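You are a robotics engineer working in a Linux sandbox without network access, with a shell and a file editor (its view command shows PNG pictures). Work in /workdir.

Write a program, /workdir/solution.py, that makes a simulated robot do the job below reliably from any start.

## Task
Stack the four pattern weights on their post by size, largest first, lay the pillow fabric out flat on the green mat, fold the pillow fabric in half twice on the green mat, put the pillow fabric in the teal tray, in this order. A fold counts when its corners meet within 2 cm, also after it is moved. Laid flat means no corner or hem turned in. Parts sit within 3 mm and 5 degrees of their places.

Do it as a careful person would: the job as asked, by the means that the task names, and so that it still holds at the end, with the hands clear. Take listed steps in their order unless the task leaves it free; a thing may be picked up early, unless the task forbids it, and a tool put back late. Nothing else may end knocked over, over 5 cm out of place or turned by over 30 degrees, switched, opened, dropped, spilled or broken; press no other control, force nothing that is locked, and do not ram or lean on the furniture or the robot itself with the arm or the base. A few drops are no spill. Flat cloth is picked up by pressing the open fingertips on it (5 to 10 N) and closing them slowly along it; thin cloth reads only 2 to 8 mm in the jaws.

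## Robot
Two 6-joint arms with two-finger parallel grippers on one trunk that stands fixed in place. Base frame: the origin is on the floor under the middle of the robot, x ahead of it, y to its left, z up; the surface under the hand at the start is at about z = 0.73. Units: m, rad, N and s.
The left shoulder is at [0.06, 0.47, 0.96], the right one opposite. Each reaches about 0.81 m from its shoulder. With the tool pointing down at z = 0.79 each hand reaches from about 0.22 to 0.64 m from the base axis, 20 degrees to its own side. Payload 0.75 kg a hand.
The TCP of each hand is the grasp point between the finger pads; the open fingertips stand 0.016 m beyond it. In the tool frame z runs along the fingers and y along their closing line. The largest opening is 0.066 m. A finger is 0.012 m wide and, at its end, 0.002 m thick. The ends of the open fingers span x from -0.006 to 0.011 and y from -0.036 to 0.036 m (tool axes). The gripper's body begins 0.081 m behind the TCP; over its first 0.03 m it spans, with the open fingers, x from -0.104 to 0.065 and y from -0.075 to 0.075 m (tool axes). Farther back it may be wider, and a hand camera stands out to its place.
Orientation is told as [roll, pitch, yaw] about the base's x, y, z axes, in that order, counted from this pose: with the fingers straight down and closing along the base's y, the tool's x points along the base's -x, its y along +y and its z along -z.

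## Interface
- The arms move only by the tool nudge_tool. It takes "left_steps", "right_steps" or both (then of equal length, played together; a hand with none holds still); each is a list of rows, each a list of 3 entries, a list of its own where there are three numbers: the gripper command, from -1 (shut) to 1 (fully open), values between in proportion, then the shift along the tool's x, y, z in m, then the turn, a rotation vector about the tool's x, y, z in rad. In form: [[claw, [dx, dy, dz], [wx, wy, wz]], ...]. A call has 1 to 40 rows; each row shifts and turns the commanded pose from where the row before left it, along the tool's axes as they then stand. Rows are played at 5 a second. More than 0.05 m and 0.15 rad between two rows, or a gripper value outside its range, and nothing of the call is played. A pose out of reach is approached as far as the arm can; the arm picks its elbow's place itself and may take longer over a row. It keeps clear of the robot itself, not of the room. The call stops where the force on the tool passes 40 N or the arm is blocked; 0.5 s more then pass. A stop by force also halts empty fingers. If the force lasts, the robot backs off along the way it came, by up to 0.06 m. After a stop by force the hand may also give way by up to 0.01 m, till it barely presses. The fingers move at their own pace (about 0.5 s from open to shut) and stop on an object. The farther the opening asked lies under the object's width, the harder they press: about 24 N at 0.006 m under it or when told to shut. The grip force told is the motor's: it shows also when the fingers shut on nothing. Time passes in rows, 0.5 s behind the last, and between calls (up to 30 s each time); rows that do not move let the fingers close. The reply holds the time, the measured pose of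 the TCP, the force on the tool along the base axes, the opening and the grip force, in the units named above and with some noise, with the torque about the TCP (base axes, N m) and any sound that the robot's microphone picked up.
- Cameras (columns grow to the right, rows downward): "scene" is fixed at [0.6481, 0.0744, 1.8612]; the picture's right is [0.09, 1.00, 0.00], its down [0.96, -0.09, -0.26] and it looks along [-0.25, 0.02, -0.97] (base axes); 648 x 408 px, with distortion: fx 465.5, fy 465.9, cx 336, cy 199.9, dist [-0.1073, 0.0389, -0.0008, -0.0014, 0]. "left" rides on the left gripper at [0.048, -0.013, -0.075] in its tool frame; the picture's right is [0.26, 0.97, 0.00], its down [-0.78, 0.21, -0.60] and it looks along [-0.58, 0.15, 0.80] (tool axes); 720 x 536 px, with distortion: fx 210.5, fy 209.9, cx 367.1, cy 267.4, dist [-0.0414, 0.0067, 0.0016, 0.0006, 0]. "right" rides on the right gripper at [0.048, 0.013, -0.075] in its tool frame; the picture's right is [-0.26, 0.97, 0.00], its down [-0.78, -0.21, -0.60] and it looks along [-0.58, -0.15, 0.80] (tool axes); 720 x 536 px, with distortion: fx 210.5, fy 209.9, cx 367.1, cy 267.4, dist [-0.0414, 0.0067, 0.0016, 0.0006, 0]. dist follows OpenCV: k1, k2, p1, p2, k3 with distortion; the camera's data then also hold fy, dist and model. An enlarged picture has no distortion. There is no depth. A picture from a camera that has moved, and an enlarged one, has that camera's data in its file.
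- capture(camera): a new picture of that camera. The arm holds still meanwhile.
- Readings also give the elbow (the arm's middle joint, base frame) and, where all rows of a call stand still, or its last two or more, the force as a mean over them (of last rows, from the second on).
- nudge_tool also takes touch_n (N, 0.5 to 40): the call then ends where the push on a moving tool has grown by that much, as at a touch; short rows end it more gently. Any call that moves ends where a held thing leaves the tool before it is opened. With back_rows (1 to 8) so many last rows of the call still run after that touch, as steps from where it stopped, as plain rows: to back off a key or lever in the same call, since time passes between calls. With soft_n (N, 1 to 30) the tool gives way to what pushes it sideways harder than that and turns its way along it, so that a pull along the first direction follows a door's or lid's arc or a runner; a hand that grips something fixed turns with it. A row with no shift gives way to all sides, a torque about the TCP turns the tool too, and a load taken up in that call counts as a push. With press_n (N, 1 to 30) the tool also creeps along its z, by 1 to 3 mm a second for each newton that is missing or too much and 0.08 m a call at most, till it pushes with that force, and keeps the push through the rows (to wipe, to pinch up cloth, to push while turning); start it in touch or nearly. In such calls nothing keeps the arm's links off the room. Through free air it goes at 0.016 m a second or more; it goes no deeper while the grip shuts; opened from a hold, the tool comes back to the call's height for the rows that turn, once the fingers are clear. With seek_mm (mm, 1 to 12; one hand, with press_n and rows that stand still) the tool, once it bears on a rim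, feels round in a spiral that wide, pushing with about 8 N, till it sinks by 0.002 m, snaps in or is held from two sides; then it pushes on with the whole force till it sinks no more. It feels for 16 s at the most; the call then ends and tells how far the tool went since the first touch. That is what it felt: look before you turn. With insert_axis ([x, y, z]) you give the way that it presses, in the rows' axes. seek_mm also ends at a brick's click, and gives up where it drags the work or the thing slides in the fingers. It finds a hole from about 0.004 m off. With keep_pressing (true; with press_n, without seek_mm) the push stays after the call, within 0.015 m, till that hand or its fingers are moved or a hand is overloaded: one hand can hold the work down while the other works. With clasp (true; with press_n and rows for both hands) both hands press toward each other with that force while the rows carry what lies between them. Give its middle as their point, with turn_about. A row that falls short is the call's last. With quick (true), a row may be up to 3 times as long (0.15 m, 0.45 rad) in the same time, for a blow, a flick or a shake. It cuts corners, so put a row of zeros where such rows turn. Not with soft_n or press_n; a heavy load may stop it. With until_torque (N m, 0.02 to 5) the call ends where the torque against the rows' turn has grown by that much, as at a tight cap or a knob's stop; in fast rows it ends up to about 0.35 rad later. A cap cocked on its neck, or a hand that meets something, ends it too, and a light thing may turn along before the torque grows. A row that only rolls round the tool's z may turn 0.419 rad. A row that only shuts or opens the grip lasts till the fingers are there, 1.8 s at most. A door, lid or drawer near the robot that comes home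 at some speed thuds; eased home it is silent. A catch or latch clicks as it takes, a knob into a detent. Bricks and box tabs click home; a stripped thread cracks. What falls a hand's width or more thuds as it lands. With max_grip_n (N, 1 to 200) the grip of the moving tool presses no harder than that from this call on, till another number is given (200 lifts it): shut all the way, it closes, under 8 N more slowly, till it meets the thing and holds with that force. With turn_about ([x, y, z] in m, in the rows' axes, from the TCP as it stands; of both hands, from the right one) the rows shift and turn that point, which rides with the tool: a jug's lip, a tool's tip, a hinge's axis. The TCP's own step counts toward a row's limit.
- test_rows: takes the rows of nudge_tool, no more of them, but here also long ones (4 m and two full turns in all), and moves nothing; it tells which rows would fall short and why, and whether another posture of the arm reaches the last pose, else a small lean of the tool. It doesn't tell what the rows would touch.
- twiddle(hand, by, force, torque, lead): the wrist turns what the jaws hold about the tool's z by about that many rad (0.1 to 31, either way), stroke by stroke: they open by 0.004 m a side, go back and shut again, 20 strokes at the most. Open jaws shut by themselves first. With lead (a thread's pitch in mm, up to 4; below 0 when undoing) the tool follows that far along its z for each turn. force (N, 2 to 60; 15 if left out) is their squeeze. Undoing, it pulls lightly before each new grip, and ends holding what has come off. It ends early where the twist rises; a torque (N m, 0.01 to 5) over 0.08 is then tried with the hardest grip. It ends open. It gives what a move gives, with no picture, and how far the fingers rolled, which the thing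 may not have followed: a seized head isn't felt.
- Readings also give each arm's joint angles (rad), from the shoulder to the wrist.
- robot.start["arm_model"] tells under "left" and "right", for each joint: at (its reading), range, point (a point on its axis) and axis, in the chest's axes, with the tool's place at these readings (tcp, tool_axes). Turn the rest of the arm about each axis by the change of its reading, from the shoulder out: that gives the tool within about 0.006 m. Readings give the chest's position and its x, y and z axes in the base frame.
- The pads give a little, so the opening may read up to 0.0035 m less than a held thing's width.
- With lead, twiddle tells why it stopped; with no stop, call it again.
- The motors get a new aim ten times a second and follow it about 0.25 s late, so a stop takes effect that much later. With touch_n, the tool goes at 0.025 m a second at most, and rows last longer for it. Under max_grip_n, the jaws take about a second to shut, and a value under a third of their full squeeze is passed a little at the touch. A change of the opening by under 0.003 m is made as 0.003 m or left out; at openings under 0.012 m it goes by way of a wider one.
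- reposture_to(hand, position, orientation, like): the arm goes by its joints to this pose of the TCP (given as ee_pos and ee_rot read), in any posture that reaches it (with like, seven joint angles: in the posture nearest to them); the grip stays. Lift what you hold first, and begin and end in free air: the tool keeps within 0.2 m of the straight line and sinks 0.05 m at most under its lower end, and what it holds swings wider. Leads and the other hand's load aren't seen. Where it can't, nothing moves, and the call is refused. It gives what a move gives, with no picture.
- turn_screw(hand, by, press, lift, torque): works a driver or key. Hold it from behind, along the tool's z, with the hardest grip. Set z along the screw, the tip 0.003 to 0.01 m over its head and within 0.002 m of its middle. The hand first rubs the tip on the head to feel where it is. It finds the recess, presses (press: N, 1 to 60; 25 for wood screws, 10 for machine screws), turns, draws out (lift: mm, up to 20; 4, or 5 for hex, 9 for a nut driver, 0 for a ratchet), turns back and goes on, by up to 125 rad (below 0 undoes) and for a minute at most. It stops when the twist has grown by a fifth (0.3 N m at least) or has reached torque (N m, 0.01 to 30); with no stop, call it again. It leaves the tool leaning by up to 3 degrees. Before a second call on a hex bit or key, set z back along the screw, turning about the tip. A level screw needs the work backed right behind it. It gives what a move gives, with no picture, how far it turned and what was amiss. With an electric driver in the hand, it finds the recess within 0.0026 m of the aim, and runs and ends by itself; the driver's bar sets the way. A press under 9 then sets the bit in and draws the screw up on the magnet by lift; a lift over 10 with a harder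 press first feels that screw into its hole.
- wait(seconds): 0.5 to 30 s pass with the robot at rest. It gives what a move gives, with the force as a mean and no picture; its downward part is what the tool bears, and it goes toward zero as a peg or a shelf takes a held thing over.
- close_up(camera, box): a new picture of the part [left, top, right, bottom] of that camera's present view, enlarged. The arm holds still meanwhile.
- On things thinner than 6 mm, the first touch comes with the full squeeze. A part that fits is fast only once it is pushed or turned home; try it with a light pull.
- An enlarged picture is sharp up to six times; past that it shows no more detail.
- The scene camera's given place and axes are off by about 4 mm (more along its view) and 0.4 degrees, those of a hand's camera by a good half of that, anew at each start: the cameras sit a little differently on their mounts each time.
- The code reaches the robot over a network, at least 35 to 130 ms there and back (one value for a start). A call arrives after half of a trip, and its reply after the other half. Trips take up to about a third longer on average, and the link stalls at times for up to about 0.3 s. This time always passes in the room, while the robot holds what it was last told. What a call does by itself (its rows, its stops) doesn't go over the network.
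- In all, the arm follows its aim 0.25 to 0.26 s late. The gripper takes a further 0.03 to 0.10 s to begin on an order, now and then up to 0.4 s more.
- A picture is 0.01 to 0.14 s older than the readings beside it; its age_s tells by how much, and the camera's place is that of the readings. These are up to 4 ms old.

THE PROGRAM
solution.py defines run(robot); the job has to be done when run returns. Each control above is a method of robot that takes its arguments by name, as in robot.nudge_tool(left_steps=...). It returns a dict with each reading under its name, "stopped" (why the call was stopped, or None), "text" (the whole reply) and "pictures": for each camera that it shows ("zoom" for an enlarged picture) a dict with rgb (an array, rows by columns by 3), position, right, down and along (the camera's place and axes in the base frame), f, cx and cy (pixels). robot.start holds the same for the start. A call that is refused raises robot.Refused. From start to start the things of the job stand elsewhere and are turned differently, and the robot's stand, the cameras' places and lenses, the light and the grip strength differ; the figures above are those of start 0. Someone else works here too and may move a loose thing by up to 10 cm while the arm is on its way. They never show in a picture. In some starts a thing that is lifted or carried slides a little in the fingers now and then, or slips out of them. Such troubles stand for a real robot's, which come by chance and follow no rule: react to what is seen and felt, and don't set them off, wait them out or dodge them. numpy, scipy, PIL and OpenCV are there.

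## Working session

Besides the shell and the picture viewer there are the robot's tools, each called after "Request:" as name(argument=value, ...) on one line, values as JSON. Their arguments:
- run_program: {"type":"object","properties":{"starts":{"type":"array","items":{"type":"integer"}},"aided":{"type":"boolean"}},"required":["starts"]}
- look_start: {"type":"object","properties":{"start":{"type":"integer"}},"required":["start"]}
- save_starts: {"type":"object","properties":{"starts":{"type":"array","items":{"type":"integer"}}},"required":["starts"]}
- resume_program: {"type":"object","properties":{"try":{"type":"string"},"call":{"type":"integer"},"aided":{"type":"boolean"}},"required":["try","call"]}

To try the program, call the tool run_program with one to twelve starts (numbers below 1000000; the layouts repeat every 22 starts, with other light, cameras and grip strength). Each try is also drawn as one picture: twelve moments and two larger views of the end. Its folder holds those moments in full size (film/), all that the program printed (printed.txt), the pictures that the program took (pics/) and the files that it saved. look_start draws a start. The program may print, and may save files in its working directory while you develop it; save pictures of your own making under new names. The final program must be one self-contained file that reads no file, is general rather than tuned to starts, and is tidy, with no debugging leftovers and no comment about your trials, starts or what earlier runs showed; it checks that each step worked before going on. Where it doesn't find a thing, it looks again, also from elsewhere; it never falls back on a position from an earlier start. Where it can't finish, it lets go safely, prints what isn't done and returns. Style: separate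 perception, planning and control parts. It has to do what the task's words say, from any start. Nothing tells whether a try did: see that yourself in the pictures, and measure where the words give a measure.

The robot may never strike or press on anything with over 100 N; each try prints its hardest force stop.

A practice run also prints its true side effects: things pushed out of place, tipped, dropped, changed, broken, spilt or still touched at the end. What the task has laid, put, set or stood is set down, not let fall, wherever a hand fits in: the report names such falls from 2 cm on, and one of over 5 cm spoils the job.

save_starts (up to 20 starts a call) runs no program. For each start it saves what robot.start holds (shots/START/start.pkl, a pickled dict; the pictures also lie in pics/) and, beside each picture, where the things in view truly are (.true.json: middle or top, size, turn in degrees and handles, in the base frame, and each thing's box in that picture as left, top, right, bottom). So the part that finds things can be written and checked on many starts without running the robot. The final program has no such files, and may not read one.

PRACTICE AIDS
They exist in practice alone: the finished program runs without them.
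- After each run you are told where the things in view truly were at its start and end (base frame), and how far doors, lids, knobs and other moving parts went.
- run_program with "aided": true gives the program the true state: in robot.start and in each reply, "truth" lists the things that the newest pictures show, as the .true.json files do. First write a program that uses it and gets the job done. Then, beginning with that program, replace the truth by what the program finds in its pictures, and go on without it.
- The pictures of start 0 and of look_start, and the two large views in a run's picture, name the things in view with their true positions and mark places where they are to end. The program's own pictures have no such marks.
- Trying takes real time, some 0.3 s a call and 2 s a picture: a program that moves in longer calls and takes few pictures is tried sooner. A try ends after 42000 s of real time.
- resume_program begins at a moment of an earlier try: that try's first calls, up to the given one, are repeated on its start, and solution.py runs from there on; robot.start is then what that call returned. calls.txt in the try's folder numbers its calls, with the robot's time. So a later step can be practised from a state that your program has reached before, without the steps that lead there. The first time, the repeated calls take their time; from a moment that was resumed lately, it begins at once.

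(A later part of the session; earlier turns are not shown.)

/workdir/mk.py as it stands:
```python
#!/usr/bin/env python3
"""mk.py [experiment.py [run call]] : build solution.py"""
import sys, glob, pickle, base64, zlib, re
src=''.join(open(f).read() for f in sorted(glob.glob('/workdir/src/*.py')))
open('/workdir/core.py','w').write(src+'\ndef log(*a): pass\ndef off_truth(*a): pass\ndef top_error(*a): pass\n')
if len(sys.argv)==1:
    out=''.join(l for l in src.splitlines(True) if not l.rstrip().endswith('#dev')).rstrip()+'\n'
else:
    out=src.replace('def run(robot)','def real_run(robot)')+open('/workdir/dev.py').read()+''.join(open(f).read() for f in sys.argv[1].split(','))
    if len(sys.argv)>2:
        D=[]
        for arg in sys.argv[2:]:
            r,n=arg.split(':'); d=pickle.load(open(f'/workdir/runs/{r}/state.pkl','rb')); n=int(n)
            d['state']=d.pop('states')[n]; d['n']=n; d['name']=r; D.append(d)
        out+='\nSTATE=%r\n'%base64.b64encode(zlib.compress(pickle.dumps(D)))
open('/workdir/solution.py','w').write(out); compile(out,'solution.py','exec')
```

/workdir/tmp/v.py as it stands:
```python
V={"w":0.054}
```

View /workdir/tmp/a.png

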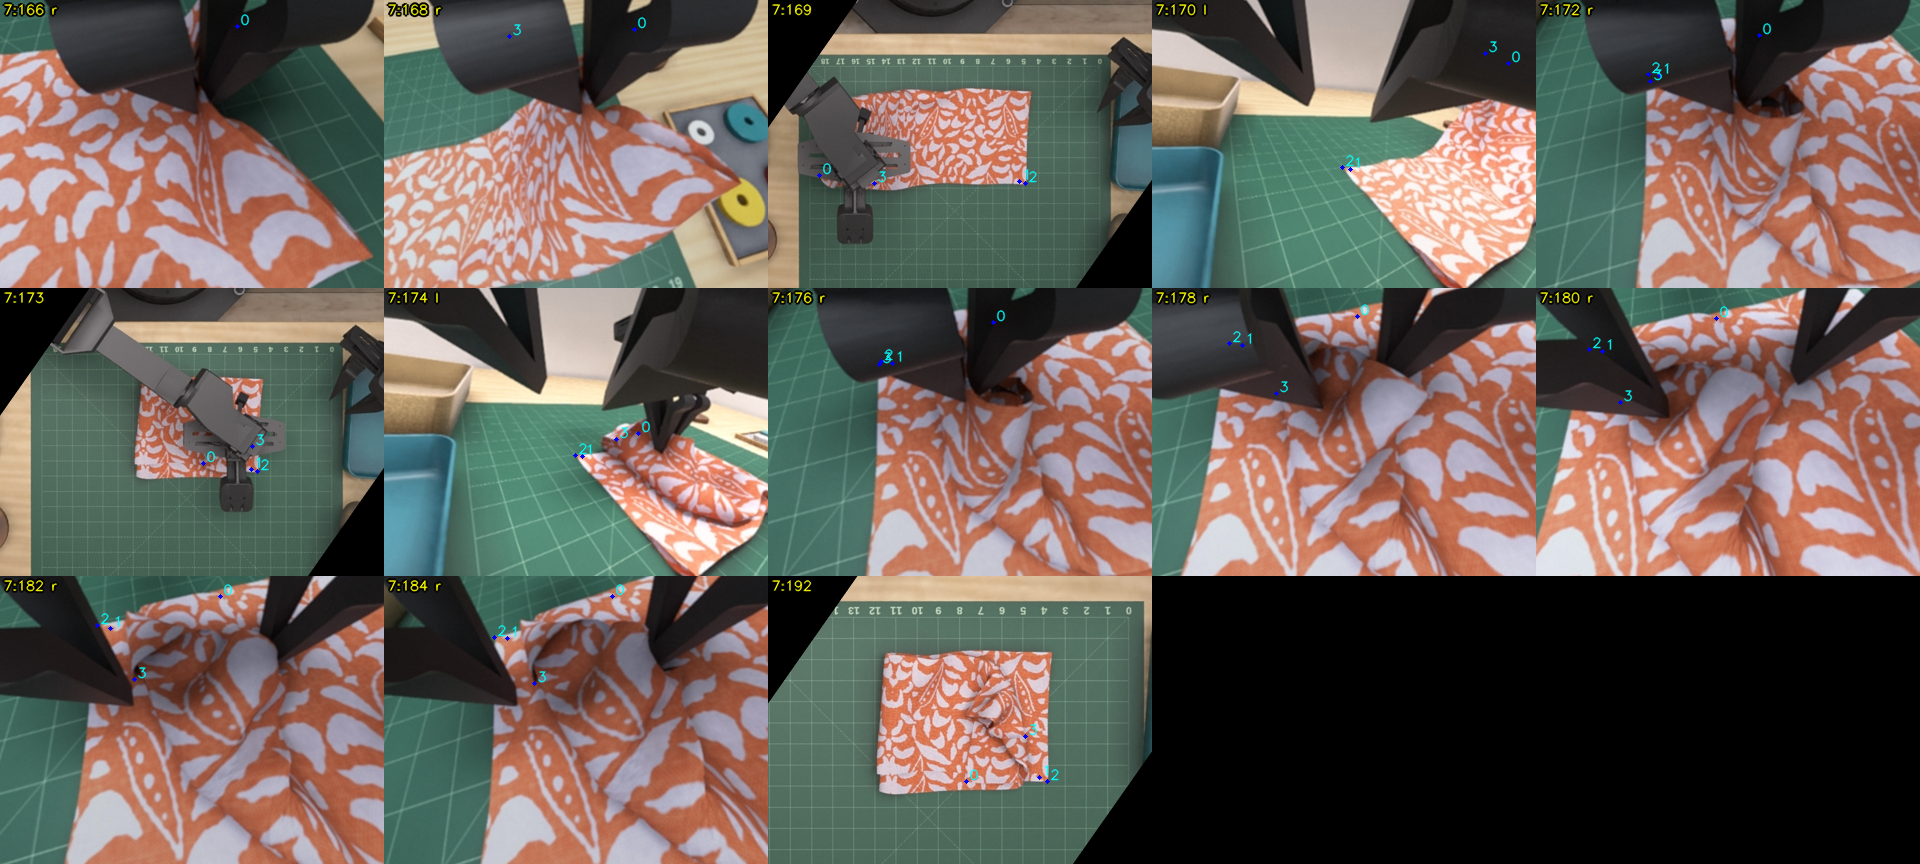

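```bash
cd /workdir; wc -l src/*; cat e63.py; cat v.sh; cat dev.py | head -150
```

```text
   144 src/00_head.py
   195 src/10_view.py
   119 src/15_things.py
   232 src/20_fabric_view.py
   136 src/30_arm.py
    70 src/35_reach.py
    26 src/38_weight_plan.py
   255 src/40_fabric_plan.py
   177 src/50_rig.py
   132 src/55_hands.py
    58 src/60_calib.py
   140 src/65_weights.py
   255 src/75_fabric.py
   126 src/80_fold.py
  2065 total
def shot(rig,tag,hs='',top=False):
    for h in HANDS:
        if h[0] in hs and V.get('pics',1): rig.hand_view(h)
    if top: rig.scene_view(above(np.array([[.27,-.2],[.6,.2]])))
    C=TC3(); log('NOTE',tag,*[ss(C[a]-C[b]) for a,b in KEEP['rel']],'o%.1f,%.1f'%tuple(1000*rig.opening(h) for h in HANDS),*(['g%.1f,%.1f'%tuple(rig.reading[h+'_gripper_force'] for h in HANDS)] if tag in ('U','up') else []))
def fold_over(rig,table,seen,n):
    Q=dict(w=0.052,out=0.006,tilt=0.04,lean=(0.1,0.5)[n],inset=((0.012,0.012),(0.018,0.014))[n],push=8.,follow=1,back=(0.03,0.0)[n],top=(0.14,0.19)[n],short=0.05,z=0.025,plough=0.07,zp=0.02); Q.update(V.get('F%d'%(n+1),{}))
    if KEEP.get('stage')!=n:
        C=seen.hem(-1); a=unit(C['left'].place-C['right'].place); u=-leftward(a); w=Q['w']; lean=Q['lean']; I=dict(zip(HANDS,Q['inset'])); T=TC()
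        near=lambda p,k=1: np.argsort(length(T-p))[:k]
        if n==0: KEEP['rel']=[(near(C[h].place)[0],near(seen.hem(1)[h].place)[0]) for h in HANDS]
        else:
            k=np.argsort(T[:,0]); z=TC3()[:,2]; mv=sorted(k[:2],key=lambda i:z[i]); st=sorted(k[2:],key=lambda i:z[i]); KEEP['rel']=[(st[1],st[0]),(mv[1],st[0]),(mv[0],st[0])]
        G={}; AX={h:hand_axes(-SIDE[h]*a,lean) for h in HANDS}
        for h in HANDS:
            edge=seen.nearest(C[h].place-SIDE[h]*(I[h]+0.004)*a-0.005*u); edge=edge+((C[h].place-edge)@a-SIDE[h]*I[h])*a
            G[h]=Pose(above(edge+(w/2-Q['out'])*u,0.002+0.001*n+0.004*np.sin(lean)),turn(-Q['tilt']*np.r_[a,0])@AX[h])
        travel(rig,G,w); press_down(rig,G,Q['push']); shot(rig,'set','lr')
        rig.move({h:shifted(rig.goal(h),Q['follow']*w/2*u) for h in HANDS},speed=0.016,jaws=dict(zip(HANDS,Q.get('grip',(0.002,0.002))))); P0={h:G[h].point[:2]+Q['follow']*w/2*u for h in HANDS}
        rig.move({h:Pose(above(P0[h]+0.012*u,0.03),AX[h]) for h in HANDS},speed=0.06,rest=1); shot(rig,'U','lr')
        if V.get('stop')==n+0.5: return
        mid=(P0['left']+P0['right'])/2; R={h:0.99*(P0[h]-mid) for h in HANDS}
        rig.move({h:Pose(above(mid+R[h]+Q['back']*u,Q['top']),AX[h]) for h in HANDS},speed=0.1,rest=2); lower=look_at_fabric(rig,table)
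        F={h:lower.tip_toward(u+SIDE[h]*a).place for h in HANDS}; a2=unit(F['left']-F['right']); u2=-leftward(a2); S=turn((bearing(a2)-bearing(a))*UP); R={h:S[:2,:2]@R[h] for h in HANDS}
        end=np.mean([F[h]-SIDE[h]*I[h]*a2-R[h] for h in (HANDS if n==0 else ['right'])],axis=0)-Q['short']*u2; shot(rig,'up')
        rig.move({h:[Pose(above(end+R[h]-d*u2,z),S@AX[h]) for d,z in ((0.06,0.75*Q['top']),(0.005,0.07),(0,0.04))] for h in HANDS},speed=0.08,rest=1); shot(rig,'down','lr')
        KEEP.update(stage=n,u=u2,end={h:end+R[h] for h in HANDS}); log('NOTE at',Spy.n)
    u=KEEP['u']; end=KEEP['end']; z=Q['z']
    for d,z,o,pic in Q.get('rel',[(0,z,0,''),(-0.032,z,0.066,'lr'),(Q['plough']-0.032,Q['zp'],0.066,'lr')]):
        rig.move({h:Pose(above(end[h]+d*u,z),rig.goal(h).axes) for h in HANDS},speed=0.04,jaws=dict.fromkeys(HANDS,o) if o else None); shot(rig,'%d,%d'%(1000*d,1000*z),pic)
    lift_off(rig,HANDS); seen=look_afresh(rig,table); shot(rig,'F%d'%(n+1)); KEEP['stage']=n+0.5; log('NOTE at',Spy.n)
    return seen
def main(robot):
    rig,table=resumed(robot); log('NOTE',str(V).replace("'",'').replace(' ','')); seen=None
    if KEEP.get('stage',-1)<=0:
        if 'stage' not in KEEP: seen=look_at_fabric(rig,table); gaps()
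        seen=fold_over(rig,table,seen,0)
        if V.get('stop',9)<=1: return
    if KEEP['stage']==0.5:
        lying=(seen or look_at_fabric(rig,table)).box; paths={h:[] for h in HANDS}
        for share,h in product(np.linspace(0,1,12),HANDS):
            stage=Rectangle((1-share)*lying.middle+share*np.array([0.485,0.0]),None,(1-share)*lying.yaw-share*V.get('turn',1.6)); place=stage.place((0.0,SIDE[h]*(0.14+0.003*share)))
            pose,_=hand_pose(rig.arms[h],above(place,0.002),heading(stage.yaw+0.75-0.75*SIDE[h]),table.obstacles,STROKING_JAWS,lean=0.3*rig.arms[h].outward(place)); paths[h].append(raised(pose,0.005*length(pose.axes[2,:2])))
        swivel(rig,paths); seen=look_afresh(rig,table); two('SW'); KEEP['stage']=0.7; log('NOTE at',Spy.n)
    fold_over(rig,table,seen or (KEEP['stage']<1 and look_at_fabric(rig,table)),1); cg('END')
#!/bin/bash
# v.sh experiment 'variant' run:call...
e=$1; echo "V=$2" > tmp/v.py; shift; shift; ./mk.py $e,tmp/v.py "$@"


# ---------------------------------------------------------------- development hooks
import pickle, time, base64, zlib, traceback
np.set_printoptions(precision=4, suppress=True, linewidth=220)
_LOG = open('log.txt', 'w'); _VIEWS = []; _T0 = time.time()
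def log(*a): print(f'[{Spy.n} {Spy.t:.0f}s {time.time()-_T0:.0f}r]', *a, file=_LOG, flush=True)
class Spy:
    n = 0; t = 0.; truth = {}; rig = None; states = {}
    def __init__(s, robot): s._r = robot; s.start = robot.start; s.Refused = robot.Refused; Spy.truth = {t['name']: t for t in robot.start.get('truth', [])}
    def __getattr__(s, name):
        def call(**kw):
            Spy.n += 1
            r = getattr(s._r, name)(**kw); Spy.t = r.get('t', Spy.t)
            Spy.truth.update({t['name']: t for t in r.get('truth', [])})
            extra = [l for l in r['text'].split('\n') if not l.startswith(('t:', 'left_', 'right_', 'chest', 'left joints', 'right joints', 'taken', 'stops so far')) and 'of its own' not in l]
            if extra: log('   >>', name, extra)
            if Spy.rig is not None:
                d = {k: v for k, v in Spy.rig.__dict__.items() if k in ('command', 'aim', 'lead', 'jaws', 'reading', 'adrift')}
                if 't' in r: d['reading'] = r
                d['reading'] = {k: v for k, v in d['reading'].items() if k not in ('pictures', 'truth', 'text', 'arm_model')}
                d['command'] = {h: tuple(p) for h, p in d['command'].items()}
                Spy.states[Spy.n] = pickle.dumps(d)
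            return r
        return call
def _spy_view(name):
    plain = getattr(Rig, name)
    def f(self, *a, **k):
        v = plain(self, *a, **k)
        _VIEWS.append(dict(n=Spy.n, kind=name, hand=a[0] if a and isinstance(a[0], str) else None, pose=tuple(v.pose), focal=v.focal, centre=v.centre, distortion=v.distortion,
                           png=cv2.imencode('.jpg', v.rgb, [cv2.IMWRITE_JPEG_QUALITY, 96, cv2.IMWRITE_JPEG_SAMPLING_FACTOR, cv2.IMWRITE_JPEG_SAMPLING_FACTOR_444])[1], tips={h: tuple(self.tip(h)) for h in HANDS}, opening={h: self.opening(h) for h in HANDS}, truth=dict(Spy.truth)))
        return v
    setattr(Rig, name, f)
_spy_view('hand_view'); _spy_view('scene_view')
_plain_init = Rig.__init__
def _init(self, robot): _plain_init(self, robot); Spy.rig = self
Rig.__init__ = _init
def where(rig, *hands):
    for h in hands or HANDS:
        t, g = rig.tip(h), rig.goal(h)
        log('  ', h, t.point, 'err', (1000 * (t.point - g.point)).round(1), np.degrees(turn_vector(t.axes @ g.axes.T)).round(1), 'F', rig.reading[h + '_wrist_force'], 'o', rig.opening(h), 'q', rig.angles(h).round(2))
def fab():
    f = Spy.truth.get('pillow fabric')
    if f: log('   fabric', f['own_corners'], 'open', f['lies_open'], 'top', f['top_z'], {k: v for k, v in f.items() if k not in ('name', 'corners', 'own_corners', 'lies_open', 'top_z', 'centre')}); return np.array(f['own_corners'])
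def off_truth(name, p):
    name = {0.058: 'large', 0.05: 'medium', 0.042: 'small', 0.034: 'tiny'}[name] + ' pattern weight' if not isinstance(name, str) else {'basket': 'remnant basket', 'weight tray': 'pattern weight tray'}.get(name, name)
    if name in Spy.truth and 'off' in KEEP: return 'off', (1000 * (p - KEEP['off'][:2] - Spy.truth[name]['centre'][:2])).round(1).tolist(), Spy.truth[name]['centre'][2]
KEEP = {}
def restore(robot):
    D = pickle.loads(zlib.decompress(base64.b64decode(STATE)))
    key = lambda r: np.r_[r['t'], r['left_ee_pos'], r['right_ee_pos']]
    d = min(D, key=lambda d: np.abs(key(pickle.loads(d['state'])['reading']) - key(robot.start)).sum()); Spy.which = D.index(d) if 0 else [x is d for x in D].index(True)
    log('resumed', d['name'], d['n'], key(pickle.loads(d['state'])['reading']) - key(robot.start))
    real = robot.start; robot.start = d['start']
    for p in robot.start['pictures'].values(): p['rgb'] = np.zeros(p['rgb'], np.uint8)
    rig = Rig(robot); rig.__dict__.update(pickle.loads(d['state'])); rig.command = {h: Pose(*p) for h, p in rig.command.items()}
    for h in HANDS: rig.arms[h].errors = d['errors'][h]
    rig.scene.pose = Pose(*d['scene']); Spy.n = d['n']; KEEP.update(d['keep'])
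    return rig, Rectangle(*KEEP['mat'])
def run(robot):
    spy = Spy(robot)
    try: main(spy)
    except BaseException: log(traceback.format_exc()); print(traceback.format_exc()[-600:])
    rig = Spy.rig; st = dict(spy.start); st['pictures'] = {c: {**p, 'rgb': p['rgb'].shape} for c, p in st['pictures'].items()}
    pickle.dump(dict(start=st, states=Spy.states, errors={h: rig.arms[h].errors for h in HANDS}, scene=tuple(rig.scene.pose), keep=KEEP), open('state.pkl', 'wb'))
    pickle.dump(_VIEWS, open('views.pkl', 'wb')); log('end')
FOCALS=[465,328,323,335,377,316,358,452,301,287,336,358,420,373,321,294,409,330,454,510,494,323]
def variant(rig, starts):
    return int(np.argmin([abs(FOCALS[s] + 0.5 - rig.scene.focal[0]) for s in starts]))
def true_obstacles():
    out = []; off = KEEP['off'][:2]
    for name, size, h in (('teal tray', None, 0.04), ('remnant basket', None, 0.06), ('pattern weight tray', None, 0.012), ('weight post', 0.088, 0.012), ('weight post', 0.05, 0.084)):
        t = Spy.truth.get(name)
        if t: out.append(Obstacle(Rectangle.around(Rectangle(np.array(t['centre'][:2]) + off, np.array([size, size] if size else t['size'][:2]), 0 if size else np.radians(t['yaw'])).corners), h))
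        else: log('no truth of', name)
    return out
def gaps():
    if not Spy.truth: return
    C = np.array(Spy.truth['pillow fabric']['own_corners']); D = 1000 * length(C[:, None] - C[None]); log('   GAPS', [int(D[a, b]) for a, b in ((0, 1), (1, 2), (2, 3), (3, 0), (0, 2), (1, 3))])

def held_corners(rig):
    if not Spy.truth: return ''
    C=np.array(Spy.truth['pillow fabric']['own_corners'])+KEEP['off']
    return ' '.join(f"{h[0]}{np.argmin(d)}:{1000*d.min():.0f}" for h in HANDS for d in [length(C-rig.tip(h).point)])
def tip_error(rig,h,tip):
    if not Spy.truth: return tip
    C=np.array(Spy.truth['pillow fabric']['own_corners'])+KEEP['off']; k=np.argmin(C[:,2]); top=rig.tip(OTHER[h]).point
    return str((1000*(top[2]-C[:,2])).round().astype(int).tolist()).replace(' ','')+('None' if tip is None else str((1000*(tip-C[k])@turn(bearing(rig.arms[h].outward(top))*UP)).round().astype(int).tolist()).replace(' ',''))
def which_corner(tip):
    if not Spy.truth: return ''
    d=length(TC()-tip.place); return f'c{np.argmin(d)}:{1000*d.min():.0f}'
def TC(): return np.array(Spy.truth['pillow fabric']['own_corners'])[:,:2]+KEEP['off'][:2]
def cg(tag=''):
    if not Spy.truth: return
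    C=np.array(Spy.truth['pillow fabric']['own_corners']); C=1000*(C-[0,0,.73]); D=length(C[:,None]-C[None])
    if D.max()>200: out=pairs()
    else: out=[int(D.max())]+(C-[*C[:,:2].mean(0),0]).round().astype(int).tolist()
    log('NOTE',tag+str(out).replace(' ',''))
def mark():
    if Spy.truth: C=np.array(Spy.truth['pillow fabric']['own_corners']); k=sorted(np.argsort(C[:,2])[:2],key=lambda i:C[i,1]); KEEP['mark']=(k,C[k,:2])
def moved():
    if Spy.truth: k,B=KEEP['mark']; log('NOTE mv'+str((1000*(np.array(Spy.truth['pillow fabric']['own_corners'])[k,:2]-B)).round().astype(int).tolist()).replace(' ',''))
def top_error(place):
    if not Spy.truth: return ''
    C=np.array(Spy.truth['pillow fabric']['own_corners'])+KEEP['off']; k=np.argmax(C[:,2]-(length(C[:,:2]-place)>0.06))
    return str((1000*(place-C[k,:2])).round().astype(int).tolist()).replace(' ','')
def resumed(robot):
    rig,mat=restore(robot); table=Table(mat); view=rig.scene_view()
    for name,t in (('teal tray','teal tray'),('basket','remnant basket'),('weight tray','pattern weight tray')):
        table.see_vessel(view,name,np.array(Spy.truth[t]['centre'][:2]) if t in Spy.truth else np.array([.65,.33]),0.1)
    survey(rig,table); return rig,table
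def polar(tag):
    f=Spy.truth['pillow fabric']; C=1000*np.array(f['own_corners']); m=C[:,:2].mean(0); r=unit(m-1000*np.array(f['centre'][:2]))
    P=(C[:,:2]-m)@np.array([r,leftward(r)]).T; s=lambda v:str(v.round().astype(int).tolist()).replace(' ','')
    log('NOTE',tag,int(length(C[:,None]-C[None]).max()),'r'+s(P[:,0]),'t'+s(P[:,1]),'z'+s(C[:,2]-730))
def modes(tag):
    if not Spy.truth: return
    f=Spy.truth['pillow fabric']; C=1000*np.array(f['own_corners']); m=C[:,:2].mean(0); r=unit(m-1000*np.array(f['centre'][:2]))
    P=(C[:,:2]-m)@np.array([r,leftward(r)*KEEP.get('tsign',1)]).T; s=lambda v:str(v.round().astype(int).tolist()).replace(' ','')
    M=np.array([[1,-1,-1,1],[-1,-1,1,1],[1,-1,1,-1]])/2   # half c0c3 - c1c2, inner - outer, skew
    log('NOTE',tag,int(length(C[:,None]-C[None]).max()),'r'+s(M@P[:,0])+'t'+s(M@P[:,1])+'z%d'%(C[:,2].max()-730))
def TC3(): return 1000*np.array(Spy.truth['pillow fabric']['own_corners'])
def ss(v): return str(np.round(v).astype(int).tolist()).replace(' ','')
def pairs(): C=TC3(); return ss(C[0]-C[1])+ss(C[3]-C[2])
P=dict(b1=0.002,t1=0.,bl=0.002,br=0.002,inset=0.025,lean=0.5,swing=0)
CHOICES={}
def draw(rig):
    rng=KEEP.setdefault('rng',np.random.default_rng(int(rig.scene.focal[0]*100)+KEEP.get('seed',0)))
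    for k,v in CHOICES.items(): P[k]=v[rng.integers(len(v))]
    log('NOTE P',' '.join(f'{k}={P[k]}' for k in CHOICES))
def swing_test(rig,fold):
    g={h:rig.goal(h) for h in HANDS}
    if P['swing'] and fold is FIRST_FOLD and g['left'].point[2]>0.85:
        cg('pre'); rig.move({h:[raised(shifted(g[h],[d,0]),0.02) for d in [0,-0.092]*4] for h in HANDS},speed=0.24,rest=4); rig.move(g,speed=0.1,rest=3)
def true_slant():
    if not Spy.truth: return ''
    d=TC()[1]-TC()[3]; return np.sign(d[0]*d[1])
def halves():
    C=TC3(); j=int(np.argsort(length(C-C[0]))[1]); KEEP['H']=np.array([1 if i in (0,j) else -1 for i in range(4)]); KEEP['L']=np.array([1 if i in (0,4-j) else -1 for i in range(4)])
    KEEP['L']*=1 if KEEP['L']@C[:,2]>0 else -1
def md(tag,r):
    """modes along r (from the crease to the ends) and t (from the first crease to the hems): half, outer-inner, skew"""
    C=TC3(); r=unit(np.array(r,float)); t=leftward(r); t=t*np.sign(t@(C[:,:2].mean(0)-1000*np.array(Spy.truth['pillow fabric']['centre'][:2])))
    H=KEEP['H']*(1 if KEEP['H']@C[:,2]>0 else -1); M=np.array([H,KEEP['L'],[1,-1,1,-1]])/2
    log('NOTE',tag,int(length(C[:,None]-C[None]).max()),'r'+ss(M@C[:,:2]@r)+'t'+ss(M@C[:,:2]@t)+'z'+ss(C[:,2]-730))
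def two(tag):
    C=TC3(); j=np.argsort(length(C-C[0]))[1]; k,l=[i for i in (1,2,3) if i!=j]; log('NOTE',tag,f'0-{j}'+ss(C[0]-C[j])+f'{k}-{l}'+ss(C[k]-C[l]))
```

```bash
cd /workdir; cat src/00_head.py src/20_fabric_view.py
```

```text
"""Stack the pattern weights on their post, then spread, fold and put away the pillow fabric.

Parts, in order: geometry, perception (pictures to places), planning (places to
hand poses), control (hand poses to robot calls) and the job that ties them up.

All places are told in the base frame as pinned to the cutting mat: its inch grid
is the target against which the scene camera and both arms are calibrated.
"""
import re
from collections import namedtuple
from itertools import product

import cv2
import numpy as np
from scipy import ndimage
from scipy.interpolate import interp1d
from scipy.optimize import least_squares
from scipy.spatial.transform import Rotation

STEPS = ("stack the weights on their post", "lay the fabric out flat", "fold it in half twice", "put it in the teal tray")
FABRIC_ROUNDS = 8
HANDS = ("left", "right")
OTHER = {"left": "right", "right": "left"}
SIDE = {"left": 1.0, "right": -1.0}
TABLE_Z = 0.73
GRID_PITCH = 0.0254
MAT_SIZE = np.array([0.42, 0.52])
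FULL_OPENING = 0.066
FINGERTIP = np.array([0.003, 0.0, 0.0155])  # from the TCP, in tool axes
FABRIC_SIZE = np.array([0.31, 0.435])
WEIGHT_DIAMETERS = (0.058, 0.050, 0.042, 0.034)
WEIGHT_THICKNESS = 0.014
WEIGHT_HOLE = 0.011
WEIGHT_UNDER_TIPS = 0.0025  # how far a held weight stands out below the fingertips
POST_BASE_DIAMETER = 0.09
POST_BASE_HEIGHT = 0.012
POST_HEIGHT = 0.084
TRAVEL_HEIGHT = 0.125
PINCH_PUSH = 4.5
FABRIC_GRIP = 0.002  # the opening that holds the fabric without creasing it for good
AIR_GRIP = 0.0008  # the opening that holds a single corner
FOUR_PLIES = 0.0029  # the least that the jaws then read with four plies between them
STROKING_JAWS = 0.006
PLEAT_WIDTH = 0.048  # how much of a hem a pinch gathers
HEM_SPAN = 0.35  # between two hands that hold a long hem taut by its gathered ends
TOOL_DOWN = np.diag([-1.0, 1.0, -1.0])
UP = np.array([0.0, 0.0, 1.0])


class StepFailed(Exception):
    """A step of the job cannot be completed."""


class Mishap(Exception):
    """The fabric has not gone as meant, and has to be taken up afresh."""


# ======================================================================== geometry

Pose = namedtuple("Pose", "point axes")


def turn(vector):
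    """Rotation matrix of a rotation vector."""
    return cv2.Rodrigues(np.asarray(vector, float))[0]


def turn_vector(matrix):
    return Rotation.from_matrix(matrix).as_rotvec()


def length(vectors):
    return np.linalg.norm(vectors, axis=-1)


def unit(vectors):
    return np.asarray(vectors) / np.maximum(length(vectors), 1e-9)[..., None]


def bearing(vector):
    return float(np.arctan2(vector[1], vector[0]))


def wrapped(angle):
    return (angle + np.pi) % (2 * np.pi) - np.pi


def heading(angle):
    return np.stack([np.cos(angle), np.sin(angle)], -1)


def leftward(vector):
    """A plane vector turned by a quarter turn."""
    return np.array([-vector[1], vector[0]])


def above(places, height=0.0):
    """Points at a height over the table."""
    places = np.asarray(places, float)[..., :2]
    return np.concatenate([places, np.full_like(places[..., :1], TABLE_Z + height)], -1)


def blend(first, second, share):
    swing = turn_vector(first.axes.T @ second.axes)
    return Pose(first.point + share * (second.point - first.point), first.axes @ turn(share * swing))


class Rectangle(namedtuple("Rectangle", "middle size yaw")):
    """A rectangle on the table; its first axis is the one nearer to the base's x."""

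    @classmethod
    def around(cls, places):
        middle, size, degrees = cv2.minAreaRect(np.float32(places[:, :2] * 1000))
        quarters = round(degrees / 90)
        size = size[::-1] if quarters % 2 else size
        return cls(np.array(middle) / 1000, np.array(size) / 1000, np.radians(degrees - 90 * quarters))

    @property
    def axes(self):
        return np.array([heading(self.yaw), leftward(heading(self.yaw))]).T

    @property
    def corners(self):
        return self.place(np.array([[-1, -1], [1, -1], [1, 1], [-1, 1]]) * self.size / 2)

    @property
    def diagonals(self):
        """The directions in which the corners point."""
        return heading(self.yaw + np.pi / 4 * np.array([-3, -1, 1, 3]))

    def grown(self, margin):
        return self._replace(size=self.size + 2 * margin)

    def place(self, local):
        return self.middle + np.asarray(local) @ self.axes.T

    def local(self, places):
        return (np.asarray(places)[..., :2] - self.middle) @ self.axes

    def depth(self, places):
        """How far places lie inside the outline; negative outside."""
        return (self.size / 2 - np.abs(self.local(places))).min(-1)


def tint(rgb):
    """How far colours lie from green toward magenta: about 0 for grey, and the same in light and shade."""
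    light = np.log(cv2.GaussianBlur(np.float32(rgb), (0, 0), 1.0) + 12)
    return light @ np.float32([1, -2, 1])


def orange_coloured(rgb):
    hue, saturation, _ = hue_saturation_value(rgb)
    return (hue > 5) & (hue < 28) & (saturation > 0.4) & (tint(rgb) > 0.13)


def print_of(rgb):
    """The print's figure: high on its lavender leaves, low on its orange ground."""
    light = np.log(np.float32(rgb) + 12)
    return cv2.GaussianBlur(light[..., 2] - light[..., 0], (0, 0), 1.5)


def printed(top):
    """Where a map shows the orange and lavender print."""
    _, saturation, value = hue_saturation_value(top.rgb)
    tints, orange = tint(top.rgb), orange_coloured(top.rgb)
    if top.area(orange) < 2e-4:
        return np.zeros_like(orange)
    bright = value > 0.4 * np.median(value[orange])
    mask = (tints > np.median(tints[orange]) - 0.27) & (bright | (saturation > 0.35))
    mask &= cv2.dilate(np.uint8(orange & bright), top.disc(0.036)) > 0
    return top.opened(top.closed(mask, 0.003), 0.003)


def fabric_patches(top):
    """The parts of a map that show the print, largest first."""
    return top.patches(printed(top), 4e-4)


def mirror_line(view, place, across):
    """How far the fabric's middle line passes from a place, in a direction across it; None if it does not show.

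    The print is mirrored about that line."""
    top = TopView(view, place, 0.09, 0.001, 0.002)
    figure, shown = print_of(top.rgb), cv2.erode(np.uint8(printed(top)), top.disc(0.004))
    layers, matches = np.dstack([figure, shown]), []
    for slant in np.linspace(-0.16, 0.16, 9):
        axes = heading(bearing(across) + slant + np.array([0, np.pi / 2]))
        strip = top.sample(place[:2] + 0.001 * np.moveaxis(np.mgrid[-60:61, -50:51:2], 0, -1) @ axes, layers)
        for offset in range(-25, 26):
            ahead, behind = strip[63 + offset:96 + offset], strip[25 + offset:58 + offset][::-1]
            both = ahead[..., 1] * behind[..., 1] > 0.99
            if both.sum() > 250:
                matches.append((np.corrcoef(ahead[both, 0], behind[both, 0])[0, 1], offset, slant))
    score, offset, slant = max(matches, default=(0, 0, 0))
    log('NOTE axis', round(score, 2), offset, round(slant, 2))  #dev
    return 0.001 * offset if score > 0.6 else None


Tip = namedtuple("Tip", "place inward angle")


def hem_corners(right, left, way):
    """The corners at the ends of a far (1) or a near (-1) hem, by the hand on their side."""
    across = unit(left - right)
    return {hand: Tip(place, unit(way * leftward(across) - SIDE[hand] * across), np.pi / 2)
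            for hand, place in (("right", right), ("left", left))}


class Silhouette:
    """The fabric's outline on the table."""

    SPACING = 0.002
    HEMS = {-1: (0, 3), 1: (1, 2)}  # the near and the far one, as lines from a right corner to a left one
    DIAGONALS = ((0, 2), (1, 3))
    OPEN_CORNER = 0.026  # the most bluntness that an open corner shows

    def __init__(self, top, patch):
        self.top = top
        self.area = top.area(patch)
        self.middle = top.places[patch].mean(0)
        rim = ndimage.gaussian_filter1d(top.outline(patch), 1.5, axis=0, mode="wrap")
        run = np.r_[0, np.cumsum(length(np.diff(rim, axis=0)))]
        self.rim = np.stack([np.interp(np.arange(0, run[-1], self.SPACING), run, part) for part in rim.T], -1)
        self.box = Rectangle.around(self.rim)

    def depth(self, place):
        """How far a place lies inside the outline; negative outside."""
        return cv2.pointPolygonTest(np.float32(self.rim), (float(place[0]), float(place[1])), True)

    def stretch(self, place, distance):
        """The rim from a place on for some way: anticlockwise, or back if the distance is negative."""
        steps = np.arange(int(abs(distance) / self.SPACING) + 1) * int(np.sign(distance))
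        return self.rim[(np.argmin(length(self.rim - place)) + steps) % len(self.rim)]

    def tip_at(self, place):
        ahead, behind = (unit(self.stretch(place, way)[-1] - place) for way in (0.045, -0.045))
        angle = (bearing(behind) - bearing(ahead)) % (2 * np.pi)
        return Tip(place, heading(bearing(ahead) + angle / 2), angle)

    def tip_toward(self, direction):
        return self.tip_at(self.rim[np.argmax(self.rim @ direction)])

    def tips(self):
        """The outline's pointed places, anticlockwise."""
        angles = np.array([self.tip_at(place).angle for place in self.rim])
        sharpest = angles == ndimage.minimum_filter1d(angles, 31, mode="wrap")
        return [self.tip_at(place) for place in self.rim[sharpest & (angles < 2.3)]]

    def corners(self):
        """The four outermost tips: near right, far right, far left, near left."""
        return [self.tip_toward(outward) for outward in self.box.diagonals]

    def nearest(self, place):
        return self.rim[np.argmin(length(self.rim - place[:2]))]

    def rim_toward(self, direction):
        """Where a line from the middle leaves the outline."""
        return self.rim[np.argmax(unit(self.rim - self.middle) @ direction)]

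    def hem(self, way):
        """The corners of the far (1) or the near (-1) hem, by the hand on their side."""
        return hem_corners(*(self.corners()[index].place for index in self.HEMS[way]), way)

    def bluntness(self, place, outward):
        """How broad a corner's very end is: a corner that is turned in or under ends in a straight edge."""
        end = self.rim[length(self.rim - place) < 0.05] - place
        ways = heading(bearing(outward) + np.linspace(-0.2, 0.2, 5))
        return max(np.ptp(end[end @ way > (end @ way).max() - 0.003] @ leftward(way)) for way in ways)

    def corner_print(self, index):
        """The print in a corner by the millimetre, from 4 mm inside its hems on; rows run along the long one."""
        hems = [self.stretch(self.corners()[index].place, way * (-1) ** index)[12:] for way in (-0.07, 0.07)]
        axes = np.array([unit(hem[-1] - hem[0]) for hem in hems])
        normals = leftward(axes.T).T
        meeting = np.linalg.lstsq(normals, np.sum(normals * np.mean(hems, axis=1), axis=1), rcond=None)[0]
        return print_of(self.top.sample(meeting + 0.001 * np.moveaxis(np.mgrid[4:50, 4:50], 0, -1) @ axes))

    def open_corners(self):
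        """Which corners lie open. The print is mirrored, so an open corner shows the same figure as another."""
        prints = [self.corner_print(index) for index in range(4)]
        likeness = [max(cv2.matchTemplate(other, own[3:-3, 3:-3], cv2.TM_CCOEFF_NORMED).max()
                        for other in prints if other is not own) for own in prints]
        bluntness = [self.bluntness(corner.place, outward) for corner, outward in zip(self.corners(), self.box.diagonals)]
        return (np.array(likeness) > 0.55) & (np.array(bluntness) < self.OPEN_CORNER)

    def shortfall(self, line):
        """By how much two corners lie nearer to each other than on the flat fabric."""
        flat, corners = Rectangle(self.middle, FABRIC_SIZE, 0.0).corners, self.corners()
        return length(flat[line[0]] - flat[line[1]]) - length(corners[line[0]].place - corners[line[1]].place)

    def worst_shortfall(self):
        return max(self.shortfall((index - 1, index)) for index in range(4))

    def skew(self):
        """1 if the diagonal from the near right corner is the longer one, or else -1."""
        return 1 if self.shortfall(self.DIAGONALS[0]) < self.shortfall(self.DIAGONALS[1]) else -1

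    def disorder(self, way):
        """Zero for a far (1) or near (-1) hem that lies at full length with open corners, and more the worse it lies."""
        line = self.HEMS[way]
        return 0.03 * np.sum(~self.open_corners()[list(line)]) + max(self.shortfall(line) - 0.02, 0)

    def deepest_dent(self):
        """How far the rim falls back behind the straight lines from corner to corner."""
        places = np.array([corner.place for corner in self.corners()])
        return max(-self.depth(place) for place in np.linspace(places, np.roll(places, 1, axis=0), 30).reshape(-1, 2))

    def is_spread(self):
        return self.area > 0.09 and min(map(self.shortfall, self.HEMS.values())) < 0.075

    def is_flat(self):
        return (self.area > 0.972 * FABRIC_SIZE.prod() and self.open_corners().all() and self.deepest_dent() < 0.017
                and self.worst_shortfall() < 0.02)


def tip_near(view, tip, spread=0.022):
    """A tip of the fabric as a closer picture shows it, and whether it lies open; as it was, if it is not to be seen."""
    top = TopView(view, tip.place, 0.13, 0.001, 0.002)
    for patch in fabric_patches(top)[:1]:
        seen = Silhouette(top, patch)
        near = seen.rim[length(seen.rim - tip.place) < spread]
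        if len(near):
            place = near[np.argmin(near @ tip.inward)]
            log('blunt', seen.bluntness(place, -tip.inward))  #dev
            return tip._replace(place=place), seen.bluntness(place, -tip.inward) < seen.OPEN_CORNER
    return tip, False


def upper_corner(top, figure, corner):
    """Where the uppermost layer ends near a corner of the folded fabric, whose long hems run across the table,
    by the figure that the print shows in a corner; None if that figure is not there."""
    edges = sorted(bearing(corner.inward) + np.array([-np.pi / 4, np.pi / 4]), key=lambda edge: abs(np.cos(edge)))
    matches = []
    for skew in np.linspace(-0.3, 0.3, 11):
        places = corner.place + 0.001 * np.moveaxis(np.mgrid[-12:95, -12:95], 0, -1) @ heading(edges + skew)
        scores = cv2.matchTemplate(print_of(top.sample(places))[4:, 4:], figure, cv2.TM_CCOEFF_NORMED)
        matches.append((scores.max(), places[np.unravel_index(np.argmax(scores), scores.shape)]))
    score, place = max(matches, key=lambda match: match[0])
    log('NOTE ncc', round(float(score), 2), top_error(place))  #dev
    return place if score > 0.65 else None


def fabric_extent(view):
    """A rectangle around the fabric, wherever it is on the table; None if it is not to be seen."""
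    top = TopView(view, (0.5, 0.0), 0.75, 0.002, 0.02)
    patches = [patch for patch in fabric_patches(top) if top.area(patch) > 0.004]
    return Rectangle.around(top.outline(patches[0])) if patches else None


# The lowest point of hanging fabric, and the bearing along which the fabric lies flat just above it.
HangingTip = namedtuple("HangingTip", "point plane")


def hanging_tip(views, region, heights):
    """The lowest tip of fabric that hangs over a region, between two heights, as all the pictures
    allow it; None if none hangs there."""
    step = 0.003
    local = np.array(list(product(*(np.arange(-half, half + step / 2, step) for half in region.size / 2))))
    points = np.array([above(region.place(local), height) for height in np.arange(*heights, step)])
    masks = [cv2.erode(cv2.dilate(255 * np.uint8(orange_coloured(view.rgb)), np.ones((13, 13))), np.ones((9, 9)))
             for view in views]
    filled = np.all([view.sample(points, mask) > 127 for view, mask in zip(views, masks)], axis=0)
    levels = np.nonzero(filled.any(1))[0]
    levels = max(np.split(levels, 1 + np.nonzero(np.diff(levels) * step > 0.025)[0]), key=len)
    if len(levels) * step < 0.015:
        return None
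    lowest, body = points[levels[0]][filled[levels[0]]][0], points[filled]
    end = body[(length(body - lowest) < 0.05) & (body[:, 2] < lowest[2] + 0.023), :2]
    middle = body[length(body - lowest) < 0.025, :2].mean(0)
    sights = np.array([bearing(middle - view.pose.point[:2]) for view in views])
    widths = np.ptp(end @ leftward(heading(sights).T), axis=0)
    planes = np.linspace(0, np.pi, 36, endpoint=False)
    misfit = length(0.004 + 0.044 * np.abs(np.sin(planes[:, None] - sights)) - widths)
    return HangingTip(np.r_[middle, lowest[2]], planes[np.argmin(misfit)])
```

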